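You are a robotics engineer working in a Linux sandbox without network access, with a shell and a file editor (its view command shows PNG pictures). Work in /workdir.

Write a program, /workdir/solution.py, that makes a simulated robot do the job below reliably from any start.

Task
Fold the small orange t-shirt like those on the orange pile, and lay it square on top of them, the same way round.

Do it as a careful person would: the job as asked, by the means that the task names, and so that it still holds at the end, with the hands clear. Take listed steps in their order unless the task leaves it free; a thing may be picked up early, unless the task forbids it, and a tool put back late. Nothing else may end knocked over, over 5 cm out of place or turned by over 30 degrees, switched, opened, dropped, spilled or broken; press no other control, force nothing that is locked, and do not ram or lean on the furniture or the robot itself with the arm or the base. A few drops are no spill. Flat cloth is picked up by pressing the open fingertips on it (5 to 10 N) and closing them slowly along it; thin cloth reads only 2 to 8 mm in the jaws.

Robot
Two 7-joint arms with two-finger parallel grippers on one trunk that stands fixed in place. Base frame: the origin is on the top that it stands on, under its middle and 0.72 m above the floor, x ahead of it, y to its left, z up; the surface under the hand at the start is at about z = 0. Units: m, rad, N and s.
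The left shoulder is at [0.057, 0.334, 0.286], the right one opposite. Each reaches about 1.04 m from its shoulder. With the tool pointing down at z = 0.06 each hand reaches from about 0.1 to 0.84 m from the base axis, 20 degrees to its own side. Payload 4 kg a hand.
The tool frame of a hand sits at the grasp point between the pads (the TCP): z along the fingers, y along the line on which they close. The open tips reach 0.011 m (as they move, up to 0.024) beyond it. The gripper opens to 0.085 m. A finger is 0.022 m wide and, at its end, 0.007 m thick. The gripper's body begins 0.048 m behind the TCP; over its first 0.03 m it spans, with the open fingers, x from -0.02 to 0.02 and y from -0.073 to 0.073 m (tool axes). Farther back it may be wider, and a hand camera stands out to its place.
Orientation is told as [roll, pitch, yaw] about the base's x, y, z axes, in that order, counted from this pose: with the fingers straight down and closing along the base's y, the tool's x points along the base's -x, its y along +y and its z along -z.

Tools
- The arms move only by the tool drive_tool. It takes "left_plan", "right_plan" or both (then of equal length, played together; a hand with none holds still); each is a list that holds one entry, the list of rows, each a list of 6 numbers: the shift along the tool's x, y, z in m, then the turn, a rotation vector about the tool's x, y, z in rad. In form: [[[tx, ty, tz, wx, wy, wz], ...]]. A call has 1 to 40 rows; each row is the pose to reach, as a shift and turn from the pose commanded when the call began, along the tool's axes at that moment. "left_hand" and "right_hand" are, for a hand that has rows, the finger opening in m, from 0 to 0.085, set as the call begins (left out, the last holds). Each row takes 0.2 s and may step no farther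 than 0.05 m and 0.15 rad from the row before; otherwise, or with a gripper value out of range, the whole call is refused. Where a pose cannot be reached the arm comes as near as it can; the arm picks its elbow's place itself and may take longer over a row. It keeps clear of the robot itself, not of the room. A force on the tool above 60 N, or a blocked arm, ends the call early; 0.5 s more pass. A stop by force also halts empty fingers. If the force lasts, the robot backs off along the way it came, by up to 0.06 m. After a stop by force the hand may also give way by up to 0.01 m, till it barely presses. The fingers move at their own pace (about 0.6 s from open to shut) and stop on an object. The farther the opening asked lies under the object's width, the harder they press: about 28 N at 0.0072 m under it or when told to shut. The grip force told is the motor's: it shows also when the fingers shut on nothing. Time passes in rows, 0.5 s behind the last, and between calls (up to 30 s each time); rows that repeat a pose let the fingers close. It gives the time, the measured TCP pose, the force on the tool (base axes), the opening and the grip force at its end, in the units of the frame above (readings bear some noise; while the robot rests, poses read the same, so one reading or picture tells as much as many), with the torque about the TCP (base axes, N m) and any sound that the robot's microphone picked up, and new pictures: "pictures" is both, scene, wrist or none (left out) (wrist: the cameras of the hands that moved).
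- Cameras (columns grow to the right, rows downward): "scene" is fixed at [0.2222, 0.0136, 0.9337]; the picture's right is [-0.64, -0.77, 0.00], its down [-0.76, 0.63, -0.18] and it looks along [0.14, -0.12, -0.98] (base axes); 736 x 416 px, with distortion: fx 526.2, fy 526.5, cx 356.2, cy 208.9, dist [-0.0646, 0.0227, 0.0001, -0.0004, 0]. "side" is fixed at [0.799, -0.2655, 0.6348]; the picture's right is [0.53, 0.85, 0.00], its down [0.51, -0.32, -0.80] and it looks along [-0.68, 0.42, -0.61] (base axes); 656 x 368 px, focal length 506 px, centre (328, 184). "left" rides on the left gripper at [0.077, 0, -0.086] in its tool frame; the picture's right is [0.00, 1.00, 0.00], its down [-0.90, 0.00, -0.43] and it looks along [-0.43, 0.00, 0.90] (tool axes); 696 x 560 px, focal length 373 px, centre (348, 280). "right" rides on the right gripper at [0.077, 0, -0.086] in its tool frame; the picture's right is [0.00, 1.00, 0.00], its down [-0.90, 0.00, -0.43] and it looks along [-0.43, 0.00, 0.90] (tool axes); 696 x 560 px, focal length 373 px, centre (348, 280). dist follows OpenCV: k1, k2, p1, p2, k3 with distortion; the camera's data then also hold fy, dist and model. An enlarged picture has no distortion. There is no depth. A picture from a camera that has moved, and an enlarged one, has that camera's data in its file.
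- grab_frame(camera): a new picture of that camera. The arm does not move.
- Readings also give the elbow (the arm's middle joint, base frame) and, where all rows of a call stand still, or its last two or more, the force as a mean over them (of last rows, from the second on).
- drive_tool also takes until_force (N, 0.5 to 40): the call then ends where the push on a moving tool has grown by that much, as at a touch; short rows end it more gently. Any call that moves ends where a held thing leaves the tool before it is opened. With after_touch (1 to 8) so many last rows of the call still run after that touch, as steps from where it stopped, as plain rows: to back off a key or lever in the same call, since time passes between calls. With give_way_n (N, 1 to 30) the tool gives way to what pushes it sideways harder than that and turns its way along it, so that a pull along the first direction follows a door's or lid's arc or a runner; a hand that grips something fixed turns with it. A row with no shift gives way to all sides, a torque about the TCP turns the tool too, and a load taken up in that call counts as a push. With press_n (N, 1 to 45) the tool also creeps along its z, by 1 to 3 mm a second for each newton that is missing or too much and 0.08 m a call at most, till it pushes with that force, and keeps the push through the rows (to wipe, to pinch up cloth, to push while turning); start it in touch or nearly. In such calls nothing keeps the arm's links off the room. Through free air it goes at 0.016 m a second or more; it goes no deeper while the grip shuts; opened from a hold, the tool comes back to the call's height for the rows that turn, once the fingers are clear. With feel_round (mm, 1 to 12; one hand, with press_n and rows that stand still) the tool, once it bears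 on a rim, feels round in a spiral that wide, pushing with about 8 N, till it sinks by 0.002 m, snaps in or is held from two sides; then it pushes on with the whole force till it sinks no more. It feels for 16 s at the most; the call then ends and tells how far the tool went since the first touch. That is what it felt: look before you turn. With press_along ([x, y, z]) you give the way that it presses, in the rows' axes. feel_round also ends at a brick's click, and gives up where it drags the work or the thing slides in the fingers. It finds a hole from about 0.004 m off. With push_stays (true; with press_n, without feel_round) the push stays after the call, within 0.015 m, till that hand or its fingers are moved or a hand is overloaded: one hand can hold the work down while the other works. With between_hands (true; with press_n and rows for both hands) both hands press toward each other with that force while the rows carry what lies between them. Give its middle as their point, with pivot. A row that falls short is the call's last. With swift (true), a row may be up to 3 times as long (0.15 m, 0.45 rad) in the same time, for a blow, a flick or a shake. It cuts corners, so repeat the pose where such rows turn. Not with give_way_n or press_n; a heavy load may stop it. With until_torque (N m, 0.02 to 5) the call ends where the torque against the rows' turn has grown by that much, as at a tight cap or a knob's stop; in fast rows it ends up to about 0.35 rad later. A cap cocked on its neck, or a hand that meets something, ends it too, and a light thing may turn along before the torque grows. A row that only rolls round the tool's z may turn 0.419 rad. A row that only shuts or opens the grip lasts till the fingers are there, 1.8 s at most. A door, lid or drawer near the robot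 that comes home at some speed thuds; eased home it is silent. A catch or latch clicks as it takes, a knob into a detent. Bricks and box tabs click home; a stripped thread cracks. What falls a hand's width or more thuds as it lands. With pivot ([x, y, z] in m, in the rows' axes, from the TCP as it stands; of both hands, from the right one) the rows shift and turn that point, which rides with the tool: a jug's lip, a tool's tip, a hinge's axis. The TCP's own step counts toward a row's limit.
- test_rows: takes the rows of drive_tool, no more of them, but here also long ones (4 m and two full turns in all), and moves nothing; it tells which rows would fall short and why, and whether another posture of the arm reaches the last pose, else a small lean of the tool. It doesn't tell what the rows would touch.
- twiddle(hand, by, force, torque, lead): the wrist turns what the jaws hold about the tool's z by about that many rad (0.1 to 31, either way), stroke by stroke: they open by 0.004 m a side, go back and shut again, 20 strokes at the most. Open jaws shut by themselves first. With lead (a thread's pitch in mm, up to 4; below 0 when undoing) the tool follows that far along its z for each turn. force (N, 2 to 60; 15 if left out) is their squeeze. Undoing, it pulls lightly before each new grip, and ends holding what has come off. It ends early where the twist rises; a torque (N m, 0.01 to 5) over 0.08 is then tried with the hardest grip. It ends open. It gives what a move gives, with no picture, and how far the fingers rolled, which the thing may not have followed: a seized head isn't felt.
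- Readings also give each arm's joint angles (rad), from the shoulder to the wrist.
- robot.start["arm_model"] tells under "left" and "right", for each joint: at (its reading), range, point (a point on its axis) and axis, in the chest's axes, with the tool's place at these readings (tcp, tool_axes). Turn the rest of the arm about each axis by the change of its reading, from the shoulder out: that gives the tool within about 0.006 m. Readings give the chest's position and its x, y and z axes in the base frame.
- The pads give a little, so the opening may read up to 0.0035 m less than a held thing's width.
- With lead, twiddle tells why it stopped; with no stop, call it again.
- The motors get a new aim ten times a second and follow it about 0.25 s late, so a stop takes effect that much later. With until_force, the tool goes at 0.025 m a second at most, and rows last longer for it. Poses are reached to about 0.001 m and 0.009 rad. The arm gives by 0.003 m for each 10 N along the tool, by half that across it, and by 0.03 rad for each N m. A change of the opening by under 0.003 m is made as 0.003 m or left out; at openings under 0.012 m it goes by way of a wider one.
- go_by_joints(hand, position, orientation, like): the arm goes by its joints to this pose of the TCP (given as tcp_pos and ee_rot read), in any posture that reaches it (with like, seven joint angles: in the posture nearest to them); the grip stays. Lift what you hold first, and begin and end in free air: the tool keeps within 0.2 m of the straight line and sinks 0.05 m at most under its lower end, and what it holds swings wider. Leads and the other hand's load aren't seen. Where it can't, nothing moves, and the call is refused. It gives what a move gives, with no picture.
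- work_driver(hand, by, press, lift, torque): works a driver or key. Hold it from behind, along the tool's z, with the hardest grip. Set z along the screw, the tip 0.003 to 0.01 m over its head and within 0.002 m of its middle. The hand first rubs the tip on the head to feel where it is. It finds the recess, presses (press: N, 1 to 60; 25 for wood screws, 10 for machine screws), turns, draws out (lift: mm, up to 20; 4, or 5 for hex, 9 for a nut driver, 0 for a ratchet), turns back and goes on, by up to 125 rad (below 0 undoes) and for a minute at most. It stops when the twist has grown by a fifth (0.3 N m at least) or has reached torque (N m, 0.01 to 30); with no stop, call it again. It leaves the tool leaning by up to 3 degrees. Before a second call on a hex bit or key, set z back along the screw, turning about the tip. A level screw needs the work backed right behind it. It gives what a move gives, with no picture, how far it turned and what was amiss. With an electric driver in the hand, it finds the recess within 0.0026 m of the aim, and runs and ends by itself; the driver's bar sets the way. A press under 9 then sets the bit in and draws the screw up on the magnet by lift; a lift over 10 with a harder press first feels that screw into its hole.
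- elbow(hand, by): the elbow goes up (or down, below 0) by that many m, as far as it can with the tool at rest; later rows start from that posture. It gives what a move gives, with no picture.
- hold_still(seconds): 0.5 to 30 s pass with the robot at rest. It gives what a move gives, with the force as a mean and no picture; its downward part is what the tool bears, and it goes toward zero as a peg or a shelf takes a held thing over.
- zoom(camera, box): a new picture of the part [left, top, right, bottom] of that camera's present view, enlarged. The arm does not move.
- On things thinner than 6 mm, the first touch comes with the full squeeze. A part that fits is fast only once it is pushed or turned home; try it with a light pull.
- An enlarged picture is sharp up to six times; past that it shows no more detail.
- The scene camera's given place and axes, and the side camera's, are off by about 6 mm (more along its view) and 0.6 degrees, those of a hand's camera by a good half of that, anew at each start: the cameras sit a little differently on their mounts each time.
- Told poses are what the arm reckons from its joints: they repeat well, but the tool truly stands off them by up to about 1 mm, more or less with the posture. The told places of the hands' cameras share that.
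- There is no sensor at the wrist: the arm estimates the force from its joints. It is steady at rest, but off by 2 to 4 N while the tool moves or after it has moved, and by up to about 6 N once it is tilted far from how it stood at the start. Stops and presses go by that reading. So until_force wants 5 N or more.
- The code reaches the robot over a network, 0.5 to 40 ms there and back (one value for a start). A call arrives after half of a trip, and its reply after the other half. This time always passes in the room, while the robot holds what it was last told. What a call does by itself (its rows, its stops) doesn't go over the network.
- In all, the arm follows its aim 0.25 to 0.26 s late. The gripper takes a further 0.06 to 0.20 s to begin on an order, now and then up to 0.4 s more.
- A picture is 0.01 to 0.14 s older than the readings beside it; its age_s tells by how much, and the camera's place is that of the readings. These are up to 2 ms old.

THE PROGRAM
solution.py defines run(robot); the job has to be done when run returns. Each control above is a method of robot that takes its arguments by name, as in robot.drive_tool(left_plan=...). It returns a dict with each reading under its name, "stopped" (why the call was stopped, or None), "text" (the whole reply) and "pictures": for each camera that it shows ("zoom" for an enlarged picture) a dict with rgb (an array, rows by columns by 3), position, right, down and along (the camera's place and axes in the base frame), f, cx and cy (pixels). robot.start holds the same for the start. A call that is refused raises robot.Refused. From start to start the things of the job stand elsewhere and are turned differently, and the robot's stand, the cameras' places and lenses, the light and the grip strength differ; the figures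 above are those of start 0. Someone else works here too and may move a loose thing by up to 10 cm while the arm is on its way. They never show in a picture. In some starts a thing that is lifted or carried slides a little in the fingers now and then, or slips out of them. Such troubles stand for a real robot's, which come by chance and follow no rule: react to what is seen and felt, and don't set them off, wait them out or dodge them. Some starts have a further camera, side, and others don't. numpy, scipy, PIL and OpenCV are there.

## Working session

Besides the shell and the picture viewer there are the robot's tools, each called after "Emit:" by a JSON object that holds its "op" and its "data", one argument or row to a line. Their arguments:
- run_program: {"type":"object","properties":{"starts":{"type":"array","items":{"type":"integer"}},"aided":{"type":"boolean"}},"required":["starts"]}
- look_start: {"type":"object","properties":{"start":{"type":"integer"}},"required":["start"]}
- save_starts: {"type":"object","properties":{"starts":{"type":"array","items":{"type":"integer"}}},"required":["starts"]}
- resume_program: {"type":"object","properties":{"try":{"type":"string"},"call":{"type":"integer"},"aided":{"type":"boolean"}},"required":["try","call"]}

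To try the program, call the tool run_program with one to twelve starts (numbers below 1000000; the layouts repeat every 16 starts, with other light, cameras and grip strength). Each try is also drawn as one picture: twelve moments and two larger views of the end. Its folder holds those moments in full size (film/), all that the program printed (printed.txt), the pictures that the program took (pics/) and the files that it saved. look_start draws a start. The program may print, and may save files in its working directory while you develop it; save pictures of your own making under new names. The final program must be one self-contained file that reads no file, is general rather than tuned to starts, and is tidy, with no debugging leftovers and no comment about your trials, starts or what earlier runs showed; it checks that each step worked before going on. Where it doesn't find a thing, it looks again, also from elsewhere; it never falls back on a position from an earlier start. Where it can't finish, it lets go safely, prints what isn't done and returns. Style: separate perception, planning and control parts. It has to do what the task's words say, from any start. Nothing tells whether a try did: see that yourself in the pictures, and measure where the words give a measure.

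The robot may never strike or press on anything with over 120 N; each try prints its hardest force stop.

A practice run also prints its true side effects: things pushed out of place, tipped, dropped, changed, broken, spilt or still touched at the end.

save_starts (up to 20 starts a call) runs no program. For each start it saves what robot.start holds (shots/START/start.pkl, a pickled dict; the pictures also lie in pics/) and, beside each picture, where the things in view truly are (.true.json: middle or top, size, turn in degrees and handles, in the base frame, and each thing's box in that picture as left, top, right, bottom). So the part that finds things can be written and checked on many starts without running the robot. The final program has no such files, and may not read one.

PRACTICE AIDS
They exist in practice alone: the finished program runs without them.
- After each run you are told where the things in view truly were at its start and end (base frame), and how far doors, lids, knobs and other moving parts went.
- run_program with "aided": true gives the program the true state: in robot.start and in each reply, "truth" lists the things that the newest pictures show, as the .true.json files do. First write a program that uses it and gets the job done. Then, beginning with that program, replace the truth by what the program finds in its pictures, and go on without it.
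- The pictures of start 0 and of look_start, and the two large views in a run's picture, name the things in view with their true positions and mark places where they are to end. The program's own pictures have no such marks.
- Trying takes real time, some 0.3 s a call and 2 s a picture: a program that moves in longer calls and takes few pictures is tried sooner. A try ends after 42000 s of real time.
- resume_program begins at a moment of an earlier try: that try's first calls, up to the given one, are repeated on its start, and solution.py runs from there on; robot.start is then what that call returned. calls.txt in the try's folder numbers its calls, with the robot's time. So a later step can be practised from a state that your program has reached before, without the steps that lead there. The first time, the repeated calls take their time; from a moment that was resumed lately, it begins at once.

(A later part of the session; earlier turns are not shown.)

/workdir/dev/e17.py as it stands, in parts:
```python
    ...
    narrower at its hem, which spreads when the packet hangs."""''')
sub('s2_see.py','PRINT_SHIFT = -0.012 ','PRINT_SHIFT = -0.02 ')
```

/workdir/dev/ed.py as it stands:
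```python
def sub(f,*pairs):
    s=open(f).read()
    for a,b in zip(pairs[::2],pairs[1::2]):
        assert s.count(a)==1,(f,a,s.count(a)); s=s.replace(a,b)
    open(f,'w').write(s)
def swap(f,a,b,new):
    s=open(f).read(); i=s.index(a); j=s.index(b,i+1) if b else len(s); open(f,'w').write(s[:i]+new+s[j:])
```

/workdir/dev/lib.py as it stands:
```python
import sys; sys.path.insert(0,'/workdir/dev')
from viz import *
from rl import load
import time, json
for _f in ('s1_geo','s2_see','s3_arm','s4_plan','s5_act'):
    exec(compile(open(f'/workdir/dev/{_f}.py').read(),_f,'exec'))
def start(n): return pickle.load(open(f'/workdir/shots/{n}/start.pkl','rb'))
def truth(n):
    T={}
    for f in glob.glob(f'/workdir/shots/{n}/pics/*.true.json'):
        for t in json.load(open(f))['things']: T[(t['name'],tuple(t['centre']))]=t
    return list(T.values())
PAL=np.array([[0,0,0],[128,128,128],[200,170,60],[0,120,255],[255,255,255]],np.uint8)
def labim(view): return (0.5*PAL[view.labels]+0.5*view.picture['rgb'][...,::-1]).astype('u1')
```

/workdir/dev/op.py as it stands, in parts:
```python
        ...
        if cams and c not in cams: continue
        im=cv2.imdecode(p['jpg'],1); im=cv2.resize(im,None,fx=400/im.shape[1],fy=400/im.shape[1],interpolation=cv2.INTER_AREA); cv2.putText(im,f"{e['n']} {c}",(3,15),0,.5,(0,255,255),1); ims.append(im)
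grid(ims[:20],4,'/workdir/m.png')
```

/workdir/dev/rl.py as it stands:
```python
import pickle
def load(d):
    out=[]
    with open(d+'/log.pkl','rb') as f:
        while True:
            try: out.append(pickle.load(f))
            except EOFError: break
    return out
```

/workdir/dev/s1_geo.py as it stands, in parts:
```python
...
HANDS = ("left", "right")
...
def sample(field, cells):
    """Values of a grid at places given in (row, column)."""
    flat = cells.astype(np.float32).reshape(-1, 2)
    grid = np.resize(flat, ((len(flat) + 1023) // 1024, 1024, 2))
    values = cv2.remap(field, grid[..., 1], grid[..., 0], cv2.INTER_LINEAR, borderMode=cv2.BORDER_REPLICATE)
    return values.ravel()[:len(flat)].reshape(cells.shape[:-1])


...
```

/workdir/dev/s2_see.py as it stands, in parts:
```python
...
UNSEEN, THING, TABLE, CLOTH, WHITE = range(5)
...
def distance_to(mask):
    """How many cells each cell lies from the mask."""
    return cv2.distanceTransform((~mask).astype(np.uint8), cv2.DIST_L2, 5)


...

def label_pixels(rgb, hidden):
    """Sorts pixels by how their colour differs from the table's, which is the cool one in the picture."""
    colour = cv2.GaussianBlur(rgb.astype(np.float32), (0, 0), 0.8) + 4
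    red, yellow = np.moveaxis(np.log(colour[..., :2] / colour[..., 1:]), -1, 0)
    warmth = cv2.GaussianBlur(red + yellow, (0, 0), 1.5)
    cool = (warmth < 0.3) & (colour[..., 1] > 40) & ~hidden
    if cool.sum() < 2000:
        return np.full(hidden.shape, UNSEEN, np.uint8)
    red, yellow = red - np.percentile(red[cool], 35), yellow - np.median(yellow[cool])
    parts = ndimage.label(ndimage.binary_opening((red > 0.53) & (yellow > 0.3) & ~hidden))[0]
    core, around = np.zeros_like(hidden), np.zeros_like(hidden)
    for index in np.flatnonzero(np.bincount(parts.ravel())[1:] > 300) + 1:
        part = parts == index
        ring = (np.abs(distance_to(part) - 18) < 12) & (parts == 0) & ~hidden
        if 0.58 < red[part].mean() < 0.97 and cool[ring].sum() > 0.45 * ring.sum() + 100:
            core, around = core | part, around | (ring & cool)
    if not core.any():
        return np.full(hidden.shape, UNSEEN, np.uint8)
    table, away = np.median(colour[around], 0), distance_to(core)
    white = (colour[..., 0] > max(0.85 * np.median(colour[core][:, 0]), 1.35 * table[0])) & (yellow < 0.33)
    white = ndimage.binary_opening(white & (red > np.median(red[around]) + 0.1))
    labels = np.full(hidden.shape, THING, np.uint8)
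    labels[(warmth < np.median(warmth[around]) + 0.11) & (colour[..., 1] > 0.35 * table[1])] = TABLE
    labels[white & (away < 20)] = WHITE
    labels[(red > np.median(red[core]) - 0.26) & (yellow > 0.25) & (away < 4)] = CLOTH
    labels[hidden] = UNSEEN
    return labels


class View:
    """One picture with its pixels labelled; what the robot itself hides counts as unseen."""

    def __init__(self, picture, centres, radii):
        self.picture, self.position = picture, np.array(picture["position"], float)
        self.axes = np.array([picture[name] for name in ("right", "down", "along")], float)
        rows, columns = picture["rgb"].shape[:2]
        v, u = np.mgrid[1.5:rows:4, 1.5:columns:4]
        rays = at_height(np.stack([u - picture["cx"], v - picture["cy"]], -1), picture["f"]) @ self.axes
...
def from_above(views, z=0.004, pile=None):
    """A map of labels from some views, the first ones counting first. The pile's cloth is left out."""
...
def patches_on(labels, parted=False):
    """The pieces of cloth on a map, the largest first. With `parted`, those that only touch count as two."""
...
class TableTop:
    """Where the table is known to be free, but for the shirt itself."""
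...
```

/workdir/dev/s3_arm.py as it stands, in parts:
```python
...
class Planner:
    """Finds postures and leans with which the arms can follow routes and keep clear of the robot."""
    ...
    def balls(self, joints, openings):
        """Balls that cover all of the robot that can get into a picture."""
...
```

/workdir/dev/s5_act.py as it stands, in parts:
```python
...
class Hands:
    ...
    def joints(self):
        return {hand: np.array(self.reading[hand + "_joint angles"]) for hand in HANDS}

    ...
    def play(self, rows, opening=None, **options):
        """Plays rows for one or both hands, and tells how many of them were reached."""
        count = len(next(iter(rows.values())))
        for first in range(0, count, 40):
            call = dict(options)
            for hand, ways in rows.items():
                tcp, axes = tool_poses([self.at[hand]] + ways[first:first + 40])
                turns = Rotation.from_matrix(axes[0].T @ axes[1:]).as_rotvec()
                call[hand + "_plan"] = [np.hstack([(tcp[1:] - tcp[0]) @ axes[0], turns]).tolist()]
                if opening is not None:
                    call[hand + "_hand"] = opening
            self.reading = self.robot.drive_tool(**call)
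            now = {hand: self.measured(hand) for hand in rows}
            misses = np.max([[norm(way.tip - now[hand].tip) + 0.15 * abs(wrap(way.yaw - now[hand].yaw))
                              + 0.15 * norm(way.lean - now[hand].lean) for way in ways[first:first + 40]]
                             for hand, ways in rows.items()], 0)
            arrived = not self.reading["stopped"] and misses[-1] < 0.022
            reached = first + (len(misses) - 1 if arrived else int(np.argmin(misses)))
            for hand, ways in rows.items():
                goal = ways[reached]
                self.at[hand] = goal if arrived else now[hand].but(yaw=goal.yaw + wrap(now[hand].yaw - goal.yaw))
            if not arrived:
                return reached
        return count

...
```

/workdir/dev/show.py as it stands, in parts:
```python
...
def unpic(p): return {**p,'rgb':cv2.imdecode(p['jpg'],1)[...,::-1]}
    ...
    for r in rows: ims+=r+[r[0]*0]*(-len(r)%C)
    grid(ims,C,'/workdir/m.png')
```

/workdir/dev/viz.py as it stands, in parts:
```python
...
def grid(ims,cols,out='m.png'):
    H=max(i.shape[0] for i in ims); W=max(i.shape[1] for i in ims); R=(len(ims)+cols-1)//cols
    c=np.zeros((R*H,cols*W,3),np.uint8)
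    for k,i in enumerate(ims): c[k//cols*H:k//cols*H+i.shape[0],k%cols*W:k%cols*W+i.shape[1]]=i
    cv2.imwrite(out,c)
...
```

```bash
cd /workdir/dev; export OMP_NUM_THREADS=1 OPENBLAS_NUM_THREADS=1; cat > tl.py <<'E'
"""tl.py dir from to: timeline of calls"""
from show import *
d=sys.argv[1]; a,b=int(sys.argv[2]),int(sys.argv[3]); n=0
for e in load(d):
    if e['kind']=='call': n=e['n']
    if not a<=n<=b: continue
    if e['kind']=='call':
        r=e['r']; print(n,e['name'][:5],e['args'].get('hand') or [len(e['args'][k][0]) for k in ('left_plan','right_plan') if k in e['args']],round(r['time_s']),r['stopped'] or '',*[f"{h[0]} {np.round(r[h+'_tcp_pos'],3)} w{r[h+'_width']*1000:.0f}" for h in HANDS],*e['pics'])
    elif e['kind']=='refused': x=e['args']; print('  REFUSED',x.get('hand'),np.round(x.get('position',0),2),e['text'][:200])
    elif e['kind']=='setback': print('  SETBACK',e['text'])
    elif e['kind']=='plan': print('  PLAN',e['short'],round(e.get('cost',0),1))
    elif e['kind']=='pile': print('  PILE',round(e['top'],3),e['box'] and np.round(e['box'][2:],3))
E
python tl.py ../runs/014_start34 90 125 | cut -c1-170
```

```text
90 drive [1] 313  l [0.36  0.185 0.344] w85 r [ 0.353 -0.454  0.304] w24 left
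91 go_by left 315  l [0.423 0.417 0.324] w85 r [ 0.353 -0.454  0.304] w24
92 drive [1] 316  l [0.423 0.417 0.324] w85 r [ 0.353 -0.454  0.304] w24 left
93 drive [3] 318  l [0.332 0.509 0.324] w85 r [ 0.353 -0.454  0.304] w24
94 drive [1] 319  l [0.332 0.509 0.324] w85 r [ 0.353 -0.454  0.304] w24 left
95 go_by left 322  l [0.437 0.408 0.324] w85 r [ 0.353 -0.454  0.304] w24
96 drive [1] 322  l [0.437 0.408 0.324] w85 r [ 0.353 -0.454  0.304] w24 left
97 drive [3] 324  l [0.345 0.5   0.324] w85 r [ 0.353 -0.454  0.304] w24
98 drive [1] 324  l [0.345 0.5   0.324] w85 r [ 0.353 -0.454  0.304] w24 left
99 go_by left 328  l [0.265 0.067 0.324] w85 r [ 0.353 -0.454  0.304] w24
100 drive [1] 328  l [0.266 0.067 0.324] w85 r [ 0.353 -0.454  0.304] w24 left
101 drive [3] 330  l [0.357 0.159 0.324] w85 r [ 0.353 -0.454  0.304] w24
102 drive [1] 330  l [0.358 0.159 0.324] w85 r [ 0.353 -0.454  0.304] w24 left
103 go_by left 333  l [ 0.352 -0.003  0.324] w85 r [ 0.353 -0.454  0.304] w24
104 drive [1] 334  l [ 0.352 -0.002  0.324] w85 r [ 0.353 -0.454  0.304] w24 left
105 drive [3] 336  l [0.444 0.09  0.324] w85 r [ 0.353 -0.454  0.304] w24
106 drive [1] 337  l [0.444 0.09  0.324] w85 r [ 0.353 -0.454  0.304] w24 left
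107 go_by left 341  l [0.351 0.455 0.305] w85 r [ 0.353 -0.454  0.304] w24
108 go_by right 342  l [0.351 0.455 0.304] w85 r [ 0.348 -0.398  0.324] w24
109 drive [1] 343  l [0.351 0.455 0.305] w85 r [ 0.348 -0.398  0.324] w85 right
110 drive [3] 345  l [0.351 0.455 0.304] w85 r [ 0.439 -0.307  0.324] w85
111 drive [1] 347  l [0.351 0.455 0.305] w85 r [ 0.44  -0.306  0.324] w85 right
112 go_by right 354  l [0.351 0.455 0.305] w85 r [0.543 0.144 0.324] w85
113 drive [1] 355  l [0.351 0.455 0.305] w85 r [0.544 0.143 0.324] w85 right
114 drive [3] 356  l [0.351 0.455 0.304] w85 r [0.45  0.236 0.322] w85
115 drive [1] 357  l [0.351 0.455 0.305] w85 r [0.452 0.236 0.323] w85 right
116 go_by right 361  l [0.351 0.455 0.304] w85 r [ 0.353 -0.454  0.304] w85
117 go_by left 365  l [ 0.544 -0.144  0.323] w85 r [ 0.353 -0.454  0.304] w85
118 drive [1] 366  l [ 0.544 -0.144  0.323] w85 r [ 0.353 -0.454  0.304] w85 left
119 drive [3] 367  l [ 0.451 -0.235  0.323] w85 r [ 0.353 -0.454  0.304] w85
120 drive [1] 368  l [ 0.451 -0.236  0.323] w85 r [ 0.353 -0.454  0.304] w85 left
121 go_by left 373  l [0.122 0.179 0.324] w85 r [ 0.353 -0.454  0.304] w85
122 drive [1] 373  l [0.122 0.178 0.324] w85 r [ 0.353 -0.454  0.304] w85 left
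123 drive [3] 374  l [0.214 0.271 0.324] w85 r [ 0.353 -0.454  0.304] w85
124 drive [1] 375  l [0.213 0.27  0.324] w85 r [ 0.353 -0.454  0.304] w85 left
125 go_by left 378  l [0.351 0.455 0.304] w85 r [ 0.353 -0.454  0.304] w85
```

```bash
cd /workdir/dev; export OMP_NUM_THREADS=1 OPENBLAS_NUM_THREADS=1; cat > pp.py <<'E'
"""pp.py dir calls...: pictures of these calls with their labels"""
from show import *
d=sys.argv[1]; want=list(map(int,sys.argv[2:])); L=load(d); st=[e for e in L if e['kind']=='start'][0]['r']; P=Planner(st,TableTop()); ims=[]
pal=np.array([[0,0,0],[255,0,255],[120,120,120],[0,128,255],[255,255,255]],np.uint8)
for e in L:
    if e['kind']=='call' and e['n'] in want:
        r=e['r']
        for c,p in e['pics'].items():
            if c not in HANDS: continue
            v=View(unpic(p),*P.balls({h:np.array(r[h+'_joint angles']) for h in HANDS},{h:r[h+'_width'] for h in HANDS}))
            for im in (cv2.imdecode(p['jpg'],1),pal[v.labels]):
                im=cv2.resize(im,None,fx=400/im.shape[1],fy=400/im.shape[1],interpolation=cv2.INTER_AREA); cv2.putText(im,f"{e['n']} {c}",(3,15),0,.5,(0,255,255),1); ims.append(im)
grid(ims,4,'/workdir/m.png')
E
python tl.py ../runs/014_start34 0 400 | grep -n -E "PILE|PLAN|SETBACK" | cut -c1-100;  python pp.py ../runs/014_start34 2 4 92 94 96 98
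```

```text
6:  PILE 0.044 [0.178 0.224 0.004]
9:  PLAN tip 0.3
26:  PLAN tip 0.3
37:  PLAN ends 6.9
51:  PLAN collar 10.2
66:  PLAN fold a side in 4.4
77:  PLAN fold a side in 1.7
88:  PLAN fold the hem up 0.5
148:  SETBACK the pile was not found
152:  PLAN tip 0.2
164:  PLAN tip 0.2
179:  PLAN ends 13.7
191:  PLAN collar 7.7
195:  SETBACK the shirt has been moved
202:  PLAN collar 7.8
216:  PLAN fold a side in 0.2
230:  PLAN fold a side in 0.2
243:  PLAN fold the hem up 2.7
250:  SETBACK the pinch caught too little cloth
256:  PLAN fold the hem up 1.6
316:  SETBACK the pile was not found
325:  PILE 0.046 [0.184 0.223 0.003]
326:  PLAN lay it on the pile 1.2
340:  PILE 0.084 [0.192 0.247 0.006]
341:  PLAN off 0
```

View /workdir/m.png

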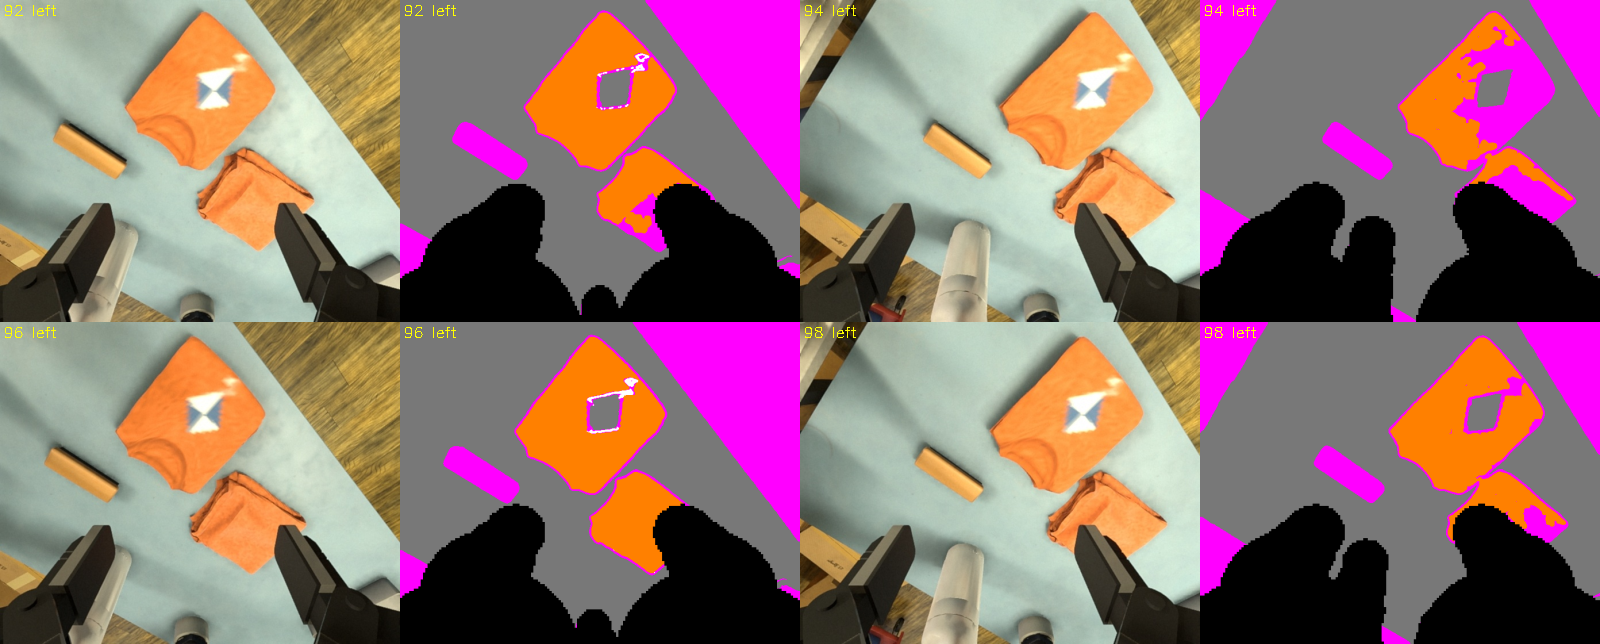

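```bash
cd /workdir; ls shots | tr '\n' ' '; ls shots/0 shots/0/pics; cat dev/lib.py; du -sh runs; df -h . | tail -1
```

```text
0 1 10 1000 1005 11 12 123461 13 14 15 16 17 2 20015 21 3 31 37 4 47 5 53 6 7 777777 8 9 shots/0:
pics
start.pkl

shots/0/pics:
000_left.json
000_left.png
000_left.true.json
000_right.json
000_right.png
000_right.true.json
000_scene.json
000_scene.png
000_scene.true.json
000_side.json
000_side.png
000_side.true.json
import sys; sys.path.insert(0,'/workdir/dev')
from viz import *
from rl import load
import time, json
for _f in ('s1_geo','s2_see','s3_arm','s4_plan','s5_act'):
    exec(compile(open(f'/workdir/dev/{_f}.py').read(),_f,'exec'))
def start(n): return pickle.load(open(f'/workdir/shots/{n}/start.pkl','rb'))
def truth(n):
    T={}
    for f in glob.glob(f'/workdir/shots/{n}/pics/*.true.json'):
        for t in json.load(open(f))['things']: T[(t['name'],tuple(t['centre']))]=t
    return list(T.values())
PAL=np.array([[0,0,0],[128,128,128],[200,170,60],[0,120,255],[255,255,255]],np.uint8)
def labim(view): return (0.5*PAL[view.labels]+0.5*view.picture['rgb'][...,::-1]).astype('u1')
3.5G	runs
/dev/vda        252G  5.1G   77G   7% /
```

Emit:
{"op": "save_starts", "data": {
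  "starts": [1000,1001,1002,1003,1004,1005,1006,1007,1008,1009,1010,1011,1012,1013,1014,1015,1016,1017,1018,1019]
}}

```text
shots/1000: start.pkl, pics/000_scene.true.json, pics/000_right.true.json, pics/000_left.true.json, pics/000_side.true.json
shots/1001: start.pkl, pics/000_scene.true.json, pics/000_right.true.json, pics/000_left.true.json, pics/000_side.true.json
shots/1002: start.pkl, pics/000_scene.true.json, pics/000_right.true.json, pics/000_left.true.json, pics/000_side.true.json
shots/1003: start.pkl, pics/000_scene.true.json, pics/000_right.true.json, pics/000_left.true.json, pics/000_side.true.json
shots/1004: start.pkl, pics/000_scene.true.json, pics/000_right.true.json, pics/000_left.true.json, pics/000_side.true.json
shots/1005: start.pkl, pics/000_scene.true.json, pics/000_right.true.json, pics/000_left.true.json, pics/000_side.true.json
shots/1006: start.pkl, pics/000_scene.true.json, pics/000_right.true.json, pics/000_left.true.json, pics/000_side.true.json
shots/1007: start.pkl, pics/000_scene.true.json, pics/000_right.true.json, pics/000_left.true.json, pics/000_side.true.json
shots/1008: start.pkl, pics/000_scene.true.json, pics/000_right.true.json, pics/000_left.true.json, pics/000_side.true.json
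shots/1009: start.pkl, pics/000_scene.true.json, pics/000_right.true.json, pics/000_left.true.json, pics/000_side.true.json
shots/1010: start.pkl, pics/000_scene.true.json, pics/000_right.true.json, pics/000_left.true.json, pics/000_side.true.json
shots/1011: start.pkl, pics/000_scene.true.json, pics/000_right.true.json, pics/000_left.true.json, pics/000_side.true.json
shots/1012: start.pkl, pics/000_scene.true.json, pics/000_right.true.json, pics/000_left.true.json, pics/000_side.true.json
shots/1013: start.pkl, pics/000_scene.true.json, pics/000_right.true.json, pics/000_left.true.json, pics/000_side.true.json
shots/1014: start.pkl, pics/000_scene.true.json, pics/000_right.true.json, pics/000_left.true.json, pics/000_side.true.json
shots/1015: start.pkl, pics/000_scene.true.json, pics/000_right.true.json, pics/000_left.true.json, pics/000_side.true.json
shots/1016: start.pkl, pics/000_scene.true.json, pics/000_right.true.json, pics/000_left.true.json, pics/000_side.true.json
shots/1017: start.pkl, pics/000_scene.true.json, pics/000_right.true.json, pics/000_left.true.json, pics/000_side.true.json
shots/1018: start.pkl, pics/000_scene.true.json, pics/000_right.true.json, pics/000_left.true.json, pics/000_side.true.json
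shots/1019: start.pkl, pics/000_scene.true.json, pics/000_right.true.json, pics/000_left.true.json, pics/000_side.true.json
```

```bash
cd /workdir; ls shots | tr '\n' ' '; ls dev/tl.py dev/pp.py; cat dev/viz.py
```

```text
0 1 10 1000 1001 1002 1003 1004 1005 1006 1007 1008 1009 1010 1011 1012 1013 1014 1015 1016 1017 1018 1019 11 12 123461 13 14 15 16 17 2 20015 21 3 31 37 4 47 5 53 6 7 777777 8 9 dev/pp.py
dev/tl.py
import sys, glob, pickle, numpy as np, cv2
def proj(pic,P):
    d=np.asarray(P,float)-np.array(pic['position']); z=d@np.array(pic['along']); x=d@np.array(pic['right'])/z; y=d@np.array(pic['down'])/z
    if 'dist' in pic and pic['dist'] is not None:
        k1,k2,p1,p2,k3=pic['dist']; r=x*x+y*y; s=1+k1*r+k2*r*r+k3*r**3
        x,y=x*s+2*p1*x*y+p2*(r+2*x*x),y*s+p1*(r+2*y*y)+2*p2*x*y
    u=pic['cx']+pic['f']*x; v=pic['cy']+pic.get('fy',pic['f'])*y
    return np.where(z>0,u,-1e4),np.where(z>0,v,-1e4)
def top(pic,truth=None,c=(0.35,0.0),size=(0.6,0.68),res=0.0015,z=0.004,label=''):
    H,W=int(size[0]/res),int(size[1]/res)
    X=c[0]+(H/2-np.arange(H))*res; Y=c[1]+(W/2-np.arange(W))*res
    P=np.stack(np.broadcast_arrays(X[:,None],Y[None],z),-1); u,v=proj(pic,P)
    im=cv2.remap(np.ascontiguousarray(pic['rgb'][:,:,::-1]),u.astype('f4'),v.astype('f4'),cv2.INTER_LINEAR)
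    px=lambda p:(int(W/2-(p[1]-c[1])/res),int(H/2-(p[0]-c[0])/res))
    for t in truth or []:
        if 'small' in t['name']:
            for n,p in zip(['h0','h1','s2','s3','n'],t['own_corners']+[t['neck']]):
                cv2.circle(im,px(p),3,(255,0,0),-1); cv2.putText(im,n,(px(p)[0]+4,px(p)[1]),0,0.45,(0,0,0),1)
    cv2.putText(im,label,(4,16),0,0.55,(0,0,0),3); cv2.putText(im,label,(4,16),0,0.55,(255,255,255),1)
    return im
def grid(ims,cols,out='m.png'):
    H=max(i.shape[0] for i in ims); W=max(i.shape[1] for i in ims); R=(len(ims)+cols-1)//cols
    c=np.zeros((R*H,cols*W,3),np.uint8)
    for k,i in enumerate(ims): c[k//cols*H:k//cols*H+i.shape[0],k%cols*W:k%cols*W+i.shape[1]]=i
    cv2.imwrite(out,c)
def shot(d,pat,k=0):
    return pickle.load(open(sorted(glob.glob(f'{d}/shot_*{pat}.pkl'))[k],'rb'))
```

Emit:
{"op": "save_starts", "data": {
  "starts": [1020,1021,1022,1023,1024,1025,1026,1027,1028,1029,1030,1031,1032,1033,1034,1035,1036,1037,1038,1039]
}}

```text
shots/1020: start.pkl, pics/000_scene.true.json, pics/000_right.true.json, pics/000_left.true.json, pics/000_side.true.json
shots/1021: start.pkl, pics/000_scene.true.json, pics/000_right.true.json, pics/000_left.true.json, pics/000_side.true.json
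shots/1022: start.pkl, pics/000_scene.true.json, pics/000_right.true.json, pics/000_left.true.json, pics/000_side.true.json
shots/1023: start.pkl, pics/000_scene.true.json, pics/000_right.true.json, pics/000_left.true.json, pics/000_side.true.json
shots/1024: start.pkl, pics/000_scene.true.json, pics/000_right.true.json, pics/000_left.true.json, pics/000_side.true.json
shots/1025: start.pkl, pics/000_scene.true.json, pics/000_right.true.json, pics/000_left.true.json, pics/000_side.true.json
shots/1026: start.pkl, pics/000_scene.true.json, pics/000_right.true.json, pics/000_left.true.json, pics/000_side.true.json
shots/1027: start.pkl, pics/000_scene.true.json, pics/000_right.true.json, pics/000_left.true.json, pics/000_side.true.json
shots/1028: start.pkl, pics/000_scene.true.json, pics/000_right.true.json, pics/000_left.true.json, pics/000_side.true.json
shots/1029: start.pkl, pics/000_scene.true.json, pics/000_right.true.json, pics/000_left.true.json, pics/000_side.true.json
shots/1030: start.pkl, pics/000_scene.true.json, pics/000_right.true.json, pics/000_left.true.json, pics/000_side.true.json
shots/1031: start.pkl, pics/000_scene.true.json, pics/000_right.true.json, pics/000_left.true.json, pics/000_side.true.json
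shots/1032: start.pkl, pics/000_scene.true.json, pics/000_right.true.json, pics/000_left.true.json, pics/000_side.true.json
shots/1033: start.pkl, pics/000_scene.true.json, pics/000_right.true.json, pics/000_left.true.json, pics/000_side.true.json
shots/1034: start.pkl, pics/000_scene.true.json, pics/000_right.true.json, pics/000_left.true.json, pics/000_side.true.json
shots/1035: start.pkl, pics/000_scene.true.json, pics/000_right.true.json, pics/000_left.true.json, pics/000_side.true.json
shots/1036: start.pkl, pics/000_scene.true.json, pics/000_right.true.json, pics/000_left.true.json, pics/000_side.true.json
shots/1037: start.pkl, pics/000_scene.true.json, pics/000_right.true.json, pics/000_left.true.json, pics/000_side.true.json
shots/1038: start.pkl, pics/000_scene.true.json, pics/000_right.true.json, pics/000_left.true.json, pics/000_side.true.json
shots/1039: start.pkl, pics/000_scene.true.json, pics/000_right.true.json, pics/000_left.true.json, pics/000_side.true.json
```

```bash
cd /workdir/dev; export OMP_NUM_THREADS=1 OPENBLAS_NUM_THREADS=1; cat > t56.py <<'E'
"""colour statistics of the wrist pictures at all saved starts"""
from lib import *
import os
rows=[]
for n in sorted(map(int,os.listdir('../shots'))):
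    st=start(n); P=Planner(st,TableTop())
    for c in HANDS:
        p=st['pictures'][c]; v=View(p,*P.balls({h:np.array(st[h+'_joint angles']) for h in HANDS},{h:.085 for h in HANDS})); rgb=p['rgb']
        cl=rgb[v.labels==CLOTH]; tb=rgb[v.labels==TABLE]
        rows.append((n,c,np.median(tb,0) if len(tb) else np.zeros(3),np.median(cl,0) if len(cl) else np.zeros(3),(cl[:,0]>250).mean() if len(cl) else -1,len(cl),v))
rows.sort(key=lambda r:-r[2].sum())
for r in rows[:10]+rows[-16:]: print(r[0],r[1],r[2],r[3],round(r[4],2),r[5])
good=[r for r in rows if r[5]>0]
T=np.array([r[2] for r in good]); C=np.array([r[3] for r in good])
for name,X in (('table',T),('cloth',C)): print(name,np.percentile(np.log(X[:,:2]/X[:,1:]),[0,5,50,95,100],axis=0).round(2).T)
ims=[]
for r in good[:8]+good[-4:]:
    for im in (r[6].picture['rgb'][...,::-1].copy(),PAL[r[6].labels]):
        im=cv2.resize(im,None,fx=.38,fy=.38,interpolation=cv2.INTER_AREA); cv2.putText(im,f"{r[0]} {r[1]}",(3,15),0,.5,(0,255,255),1); ims.append(im)
grid(ims,6,'/workdir/m.png')
E
python t56.py
```

```text
1025 right [199. 236. 221.] [252. 151.  73.] 0.55 37668
1003 left [185. 219. 217.] [254. 160.  80.] 0.76 61644
1026 left [191. 218. 201.] [253. 142.  57.] 0.6 55426
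2 right [177. 205. 190.] [221. 125.  56.] 0.11 40638
1035 right [176. 200. 193.] [211. 114.  55.] 0.03 8260
14 left [179. 200. 189.] [235. 125.  53.] 0.3 61299
2 left [158. 204. 204.] [222. 141.  74.] 0.0 57596
1026 right [170. 200. 186.] [215. 122.  56.] 0.01 14185
1021 right [169. 198. 188.] [215. 121.  56.] 0.01 35162
1032 right [163. 195. 187.] [226. 133.  68.] 0.12 43297
6 left [119. 135. 127.] [179.  93.  38.] 0.0 58544
1 left [116. 132. 132.] [165.  85.  37.] 0.0 79015
53 right [118. 134. 123.] [157.  76.  28.] 0.0 21185
17 right [113. 131. 120.] [149.  78.  34.] 0.0 30673
1034 left [112. 130. 122.] [153.  81.  34.] 0.0 75461
1013 right [107. 123. 115.] [126.  61.  24.] 0.0 4359
1038 right [102. 119. 114.] [130.  67.  30.] 0.0 33514
1029 right [104. 119. 107.] [131.  62.  22.] 0.0 10092
5 left [0. 0. 0.] [0. 0. 0.] -1 0
21 left [0. 0. 0.] [0. 0. 0.] -1 0
37 left [0. 0. 0.] [0. 0. 0.] -1 0
53 left [0. 0. 0.] [0. 0. 0.] -1 0
1013 left [0. 0. 0.] [0. 0. 0.] -1 0
1029 left [0. 0. 0.] [0. 0. 0.] -1 0
1039 right [0. 0. 0.] [0. 0. 0.] -1 0
123461 left [0. 0. 0.] [0. 0. 0.] -1 0
table [[-0.26 -0.2  -0.15 -0.1  -0.08]
 [-0.01  0.01  0.06  0.1   0.13]]
cloth [[0.45 0.54 0.62 0.69 0.75]
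 [0.64 0.71 0.82 0.95 1.04]]
```

View /workdir/m.png

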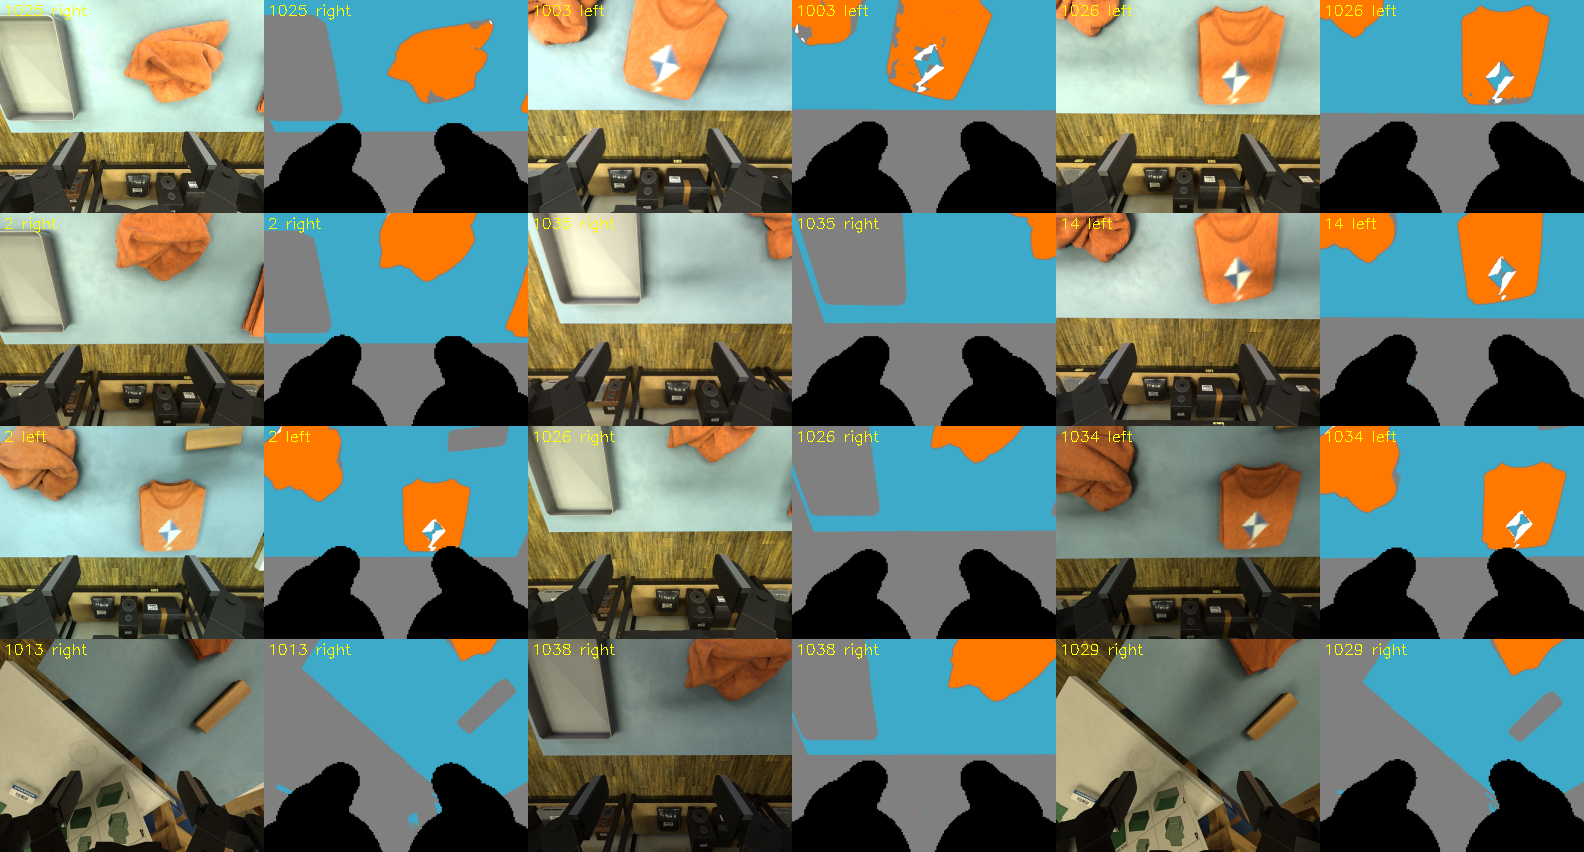

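```bash
cd /workdir/dev; export OMP_NUM_THREADS=1 OPENBLAS_NUM_THREADS=1; cat > t57.py <<'E'
"""colour of each thing relative to the table, from the saved starts"""
from lib import *
import os, collections
R=collections.defaultdict(list)
for n in sorted(map(int,os.listdir('../shots'))):
    st=start(n); P=Planner(st,TableTop())
    for c in st['pictures']:
        p=st['pictures'][c]; v=View(p,*P.balls({h:np.array(st[h+'_joint angles']) for h in HANDS},{h:.085 for h in HANDS}))
        col=cv2.GaussianBlur(p['rgb'].astype('f4'),(0,0),.8)+4
        if (v.labels==TABLE).sum()<2000: continue
        for t in json.load(open(f'../shots/{n}/pics/000_{c}.true.json'))['things']:
            l,tp,r,b=map(int,t['box']); m=np.zeros(col.shape[:2],bool); m[max(tp,0):b,max(l,0):r]=1
            ring=(distance_to(m)<25)&(v.labels==TABLE)
            if ring.sum()<200: continue
            tb=np.median(col[ring],0); rel=np.log(col/tb); red=rel[...,0]-rel[...,1]; yel=rel[...,1]-rel[...,2]
            k=ndimage.binary_erosion(m&(red>.3)&(yel>.3)&(v.labels!=UNSEEN),iterations=2)
            if 'shirt' not in t['name'] and 'pile' not in t['name']: k&=distance_to(v.labels==CLOTH)>3
            if k.sum()>150: R[t['name'][:25],c in HANDS].append((np.median(red[k]),np.median(yel[k]),np.median(rel[...,1][k]),np.percentile(rel[...,1][k],95),(col[...,0][k]>250).mean()))
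for k,x in sorted(R.items()):
    x=np.array(x); print(k,len(x),*[f"{nm} {np.percentile(x[:,i],[0,10,50,90,100]).round(2)}" for i,nm in enumerate(['red','yel','G','G95','clip'])])
E
python t57.py
```

```text
Traceback (most recent call last):
  File "/workdir/dev/t57.py", line 12, in <module>
    l,tp,r,b=map(int,t['box']); m=np.zeros(col.shape[:2],bool); m[max(tp,0):b,max(l,0):r]=1
                     ~^^^^^^^
KeyError: 'box'
```

```bash
cd /workdir/dev; export OMP_NUM_THREADS=1 OPENBLAS_NUM_THREADS=1; python -c "
import json; d=json.load(open('../shots/1003/pics/000_left.true.json')); print(d.keys()); print({k:v for k,v in d.items() if k!='things'}); [print(t) for t in d['things'][:2]]" | cut -c1-600
```

```text
dict_keys(['time_s', 'things'])
{'time_s': 0.0}
{'name': 'small orange t-shirt', 'centre': [0.356, 0.048, 0.026], 'corners': [[0.459, -0.008, 0.005], [0.432, 0.113, 0.031], [0.275, 0.157, 0.007], [0.302, -0.053, 0.008]], 'top_z': 0.073, 'own_corners': [[0.34, 0.058, 0.001], [0.362, -0.005, 0.001], [0.377, -0.045, 0.005], [0.305, 0.133, 0.001]], 'lies_open': 0.24, 'neck': [0.334, -0.065, 0.001], 'box': [0, 0, 183, 119]}
{'name': 'folded orange t-shirt', 'centre': [0.465, 0.29, 0.031], 'size': [0.189, 0.229, 0.021], 'yaw': 73.0, 'tilt': 0, 'foot_top_z': [0.021, 0.042], 'box': [254, 0, 526, 263]}
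```

```bash
cd /workdir/dev; export OMP_NUM_THREADS=1 OPENBLAS_NUM_THREADS=1; sed -i "s/            l,tp,r,b=map/            if 'box' not in t: continue\n            l,tp,r,b=map/" t57.py; python t57.py
```

```text
('clothes brush', False) 82 red [0.33 0.42 0.45 0.48 0.5 ] yel [0.35 0.53 0.61 0.65 0.68] G [-0.25 -0.19 -0.11 -0.03  0.07] G95 [-0.14 -0.07  0.03  0.11  0.21] clip [0.   0.   0.   0.   0.35]
('clothes brush', True) 27 red [0.4  0.41 0.43 0.46 0.47] yel [0.5  0.51 0.57 0.61 0.64] G [-0.17 -0.14  0.1   0.26  0.34] G95 [-0.05  0.01  0.23  0.35  0.45] clip [0. 0. 0. 0. 0.]
('folded orange t-shirt', False) 219 red [0.64 0.73 0.78 0.82 0.86] yel [0.54 0.67 0.8  0.84 0.87] G [-0.82 -0.52 -0.36 -0.22  0.23] G95 [-0.45 -0.29 -0.19 -0.09  0.66] clip [0.   0.   0.   0.07 0.87]
('folded orange t-shirt', True) 148 red [0.48 0.72 0.76 0.8  0.84] yel [0.56 0.69 0.8  0.84 0.87] G [-0.65 -0.48 -0.32 -0.22 -0.1 ] G95 [-0.48 -0.28 -0.17 -0.07  0.01] clip [0.   0.   0.   0.32 1.  ]
('grey returns basket', False) 45 red [0.31 0.31 0.32 0.35 0.37] yel [0.61 0.64 0.71 0.76 0.79] G [-1.01 -0.76 -0.52 -0.35 -0.19] G95 [-0.77 -0.54 -0.33 -0.18 -0.07] clip [0. 0. 0. 0. 0.]
('grey returns basket', True) 26 red [0.31 0.31 0.32 0.32 0.32] yel [0.72 0.73 0.77 0.78 0.8 ] G [-0.57 -0.41 -0.36 -0.25 -0.18] G95 [-0.42 -0.27 -0.18 -0.1  -0.02] clip [0. 0. 0. 0. 0.]
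('leaflet', True) 1 red [0.49 0.49 0.49 0.49 0.49] yel [0.71 0.71 0.71 0.71 0.71] G [-0.62 -0.62 -0.62 -0.62 -0.62] G95 [-0.17 -0.17 -0.17 -0.17 -0.17] clip [0. 0. 0. 0. 0.]
('small orange t-shirt', False) 132 red [0.7  0.71 0.74 0.77 0.79] yel [0.59 0.64 0.68 0.72 0.74] G [-0.65 -0.58 -0.5  -0.41 -0.33] G95 [-0.42 -0.34 -0.27 -0.19 -0.14] clip [0.   0.   0.   0.02 0.3 ]
('small orange t-shirt', True) 112 red [0.63 0.7  0.73 0.76 0.8 ] yel [0.56 0.63 0.68 0.71 0.74] G [-0.77 -0.5  -0.4  -0.32 -0.28] G95 [-0.41 -0.32 -0.22 -0.13 -0.04] clip [0.   0.   0.   0.08 0.72]
```

```bash
cd /workdir/dev; export OMP_NUM_THREADS=1 OPENBLAS_NUM_THREADS=1; cp s2_see.py old/s2_014.py; cat > e18.py <<'E'
from ed import *
sub('s2_see.py',
'''    """Sorts pixels by how their colour differs from the table's, which is the cool one in the picture."""''',
'''    """Sorts pixels by how their colour differs from the table's, which is the cool one in the picture.
    Where the red is overexposed, it is taken to be the cloth's if the green and blue fit."""''',
'''    parts = ndimage.label(ndimage.binary_opening((red > 0.53)''',
'''    glaring = colour[..., 0] > 249
    red[glaring & (yellow > 0.35) & (red < 0.7) & (colour[..., 1] < 0.95 * np.percentile(colour[cool][:, 1], 80))] = 0.7
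    parts = ndimage.label(ndimage.binary_opening((red > 0.53)''',
'''    white = (colour[..., 0] > max(0.85 * np.median(colour[core][:, 0]), 1.35 * table[0])) & (yellow < 0.33)
    white = ndimage.binary_opening(white & (red > np.median(red[around]) + 0.1))
''',
'''    white = colour[..., 0] > max(0.85 * np.median(colour[core][:, 0]), 1.35 * table[0])
    white = ndimage.binary_opening(((white & (red > np.median(red[around]) + 0.1)) | glaring) & (yellow < 0.33))
''')
E
python e18.py; python pp.py ../runs/014_start34 92 94 96 98 258 260 262 264
```

```text
(no output)
```

View /workdir/m.png

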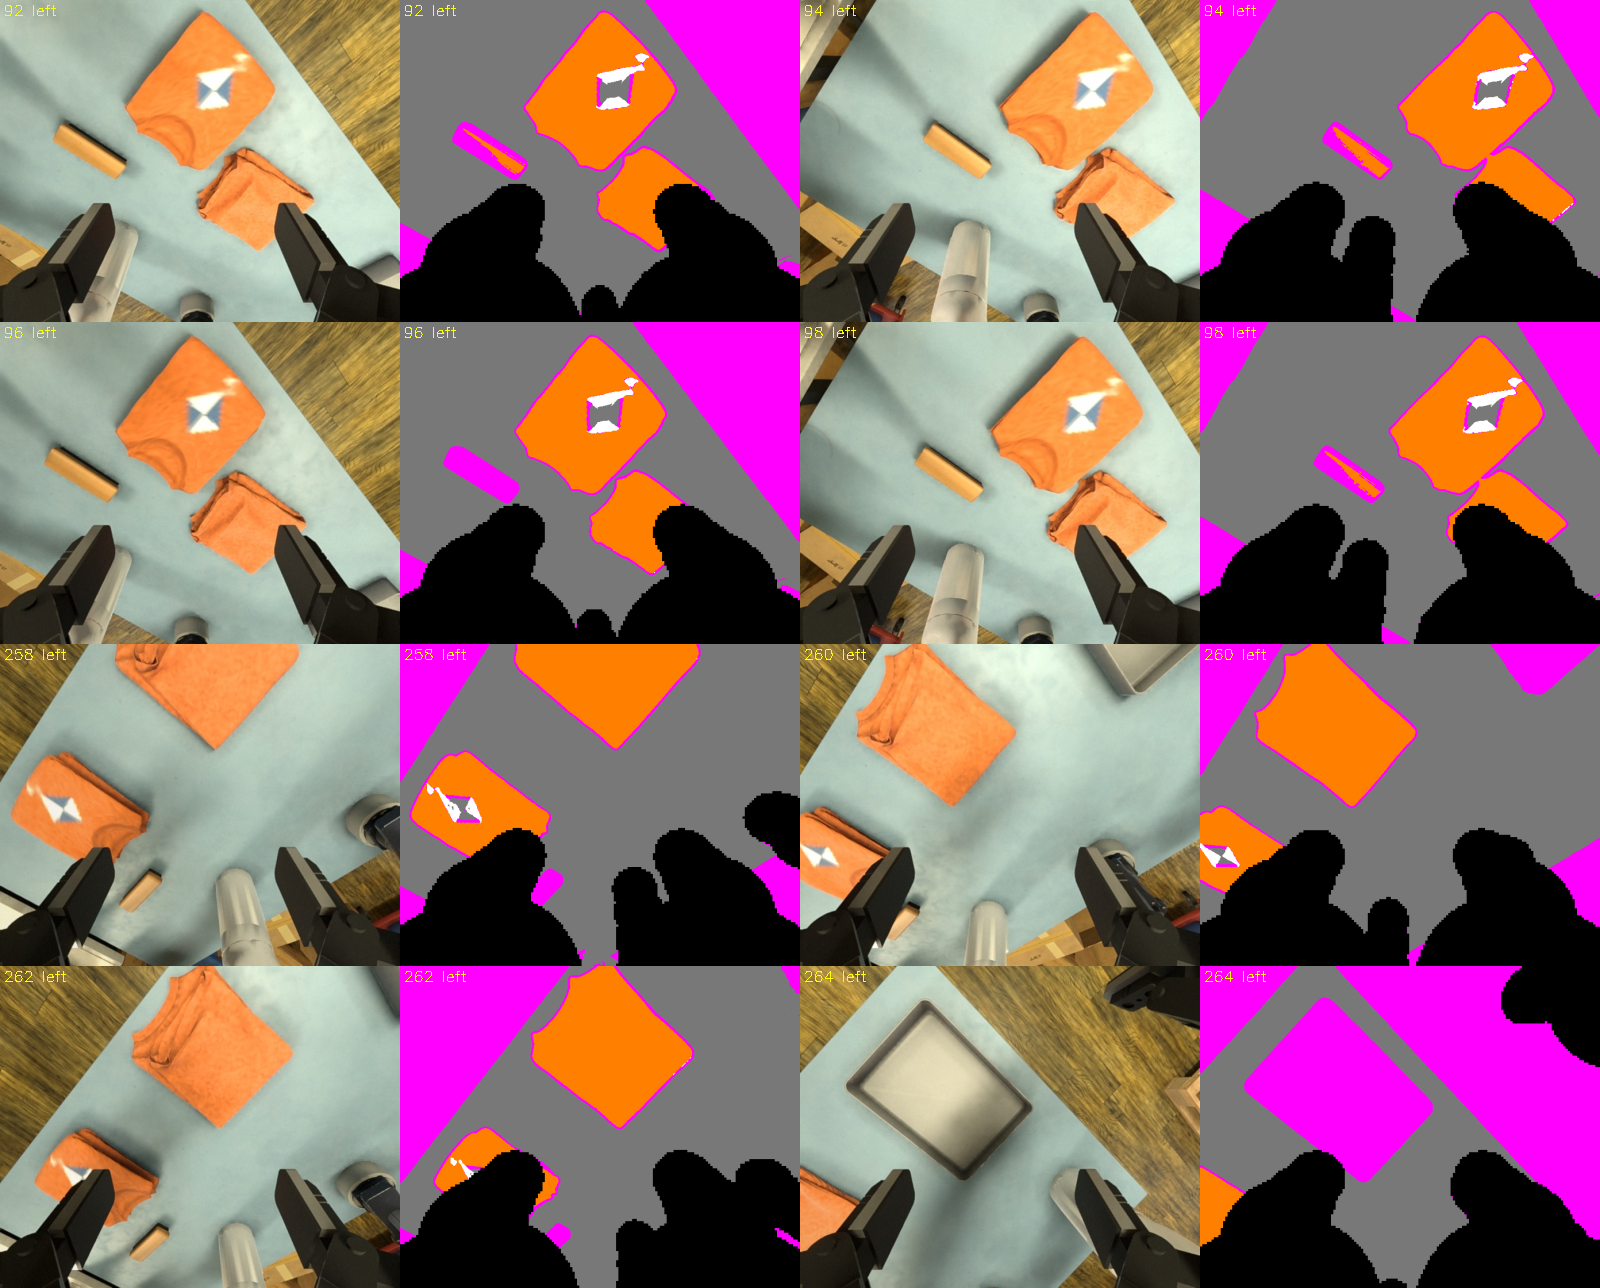

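```bash
cd /workdir/dev; export OMP_NUM_THREADS=1 OPENBLAS_NUM_THREADS=1; cat > e19.py <<'E'
from ed import *
swap('s2_see.py','def label_pixels','class View','''def label_pixels(rgb, hidden):
    """Sorts pixels by how their colour differs from the table's, which is the cool one in the picture.
    Where the red is overexposed, it is taken to be the cloth's if the green and the blue fit."""
    colour = cv2.GaussianBlur(rgb.astype(np.float32), (0, 0), 0.8) + 4
    red, yellow = np.moveaxis(np.log(colour[..., :2] / colour[..., 1:]), -1, 0)
    warmth = cv2.GaussianBlur(red + yellow, (0, 0), 1.5)
    cool = (warmth < 0.3) & (colour[..., 1] > 40) & ~hidden
    if cool.sum() < 2000:
        return np.full(hidden.shape, UNSEEN, np.uint8)
    red, yellow = red - np.percentile(red[cool], 35), yellow - np.median(yellow[cool])
    glaring = colour[..., 0] > 249
    guessed = glaring & (red < 0.7) & (yellow > 0.35) & (colour[..., 1] < 0.95 * np.percentile(colour[cool][:, 1], 80))
    red[guessed] = 0.7
    parts = ndimage.label(ndimage.binary_opening((red > 0.53) & (yellow > 0.3) & ~hidden))[0]
    core, around = np.zeros_like(hidden), np.zeros_like(hidden)
    for index in np.flatnonzero(np.bincount(parts.ravel())[1:] > 300) + 1:
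        part = parts == index
        ring = (np.abs(distance_to(part) - 18) < 12) & (parts == 0) & ~hidden
        sure = guessed[part].mean() < 0.5 or distance_to(~part).max() > 22
        if sure and 0.58 < red[part].mean() < 0.97 and cool[ring].sum() > 0.45 * ring.sum() + 100:
            core, around = core | part, around | (ring & cool)
    if not core.any():
        return np.full(hidden.shape, UNSEEN, np.uint8)
    table, away = np.median(colour[around], 0), distance_to(core)
    white = colour[..., 0] > max(0.85 * np.median(colour[core][:, 0]), 1.35 * table[0])
    white = (white & (red > np.median(red[around]) + 0.1) & (yellow < 0.33)) | (glaring & (colour[..., 2] > 225))
    labels = np.full(hidden.shape, THING, np.uint8)
    labels[(warmth < np.median(warmth[around]) + 0.11) & (colour[..., 1] > 0.35 * table[1])] = TABLE
    labels[ndimage.binary_opening(white) & (away < 20)] = WHITE
    labels[(red > np.median(red[core]) - 0.26) & (yellow > 0.25) & (away < 4)] = CLOTH
    labels[hidden] = UNSEEN
    return labels


''')
E
python e19.py; cat > t58.py <<'E'
"""t58.py: labelling under artificial gain, against the picture as it is"""
from show import *
import random; random.seed(int(sys.argv[1])); bad=[]; N=0; res={}
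for d in sorted(glob.glob('../runs/01[234]_*')):
    L=load(d); st=[e for e in L if e['kind']=='start'][0]['r']; P=Planner(st,TableTop())
    looks=[e for e in L if e['kind']=='call' and len(e['pics'])==1 and e['name']=='drive_tool']
    for e in random.sample(looks,min(3,len(looks))):
        r=e['r']; (c,p),=e['pics'].items(); p=unpic(p); B=P.balls({h:np.array(r[h+'_joint angles']) for h in HANDS},{h:r[h+'_width'] for h in HANDS})
        v=View(p,*B); cl=v.labels==CLOTH
        if cl.sum()<8000: continue
        ref=[q for q in patches_on(from_above([v]))]; g0=np.median(p['rgb'][cl][:,1]); N+=1
        for G in (50,160,180):
            q={**p,'rgb':np.clip(p['rgb']*(G/g0),0,255).astype('u1')}; w=View(q,*B); got=patches_on(from_above([w]))
            da=abs(sum(x.shape.area for x in got)/max(1e-6,sum(x.shape.area for x in ref))-1); dp=sum(x.print_at is not None for x in got)-sum(x.print_at is not None for x in ref)
            tb=((w.labels==TABLE)^(v.labels==TABLE)).mean()
            ok=da<.04 and dp==0 and tb<.08; res.setdefault(G,[]).append(ok)
            if not ok: bad.append((f"{d[-11:]} {e['n']} G{G} {da:.2f} {dp} {tb:.2f}",w))
print(N,{k:sum(x) for k,x in res.items()}); ims=[]
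for t,w in random.sample(bad,min(12,len(bad))):
    for im in (w.picture['rgb'][...,::-1].copy(),PAL[w.labels]):
        im=cv2.resize(im,None,fx=.38,fy=.38,interpolation=cv2.INTER_AREA); cv2.putText(im,t,(3,15),0,.4,(0,0,255),1); ims.append(im)
grid(ims,6,'/workdir/m.png')
E
time python t58.py 0
```

```text
108 {50: np.int64(102), 160: np.int64(99), 180: np.int64(90)}
real	0m52.720s
user	0m49.963s
sys	0m2.733s
```

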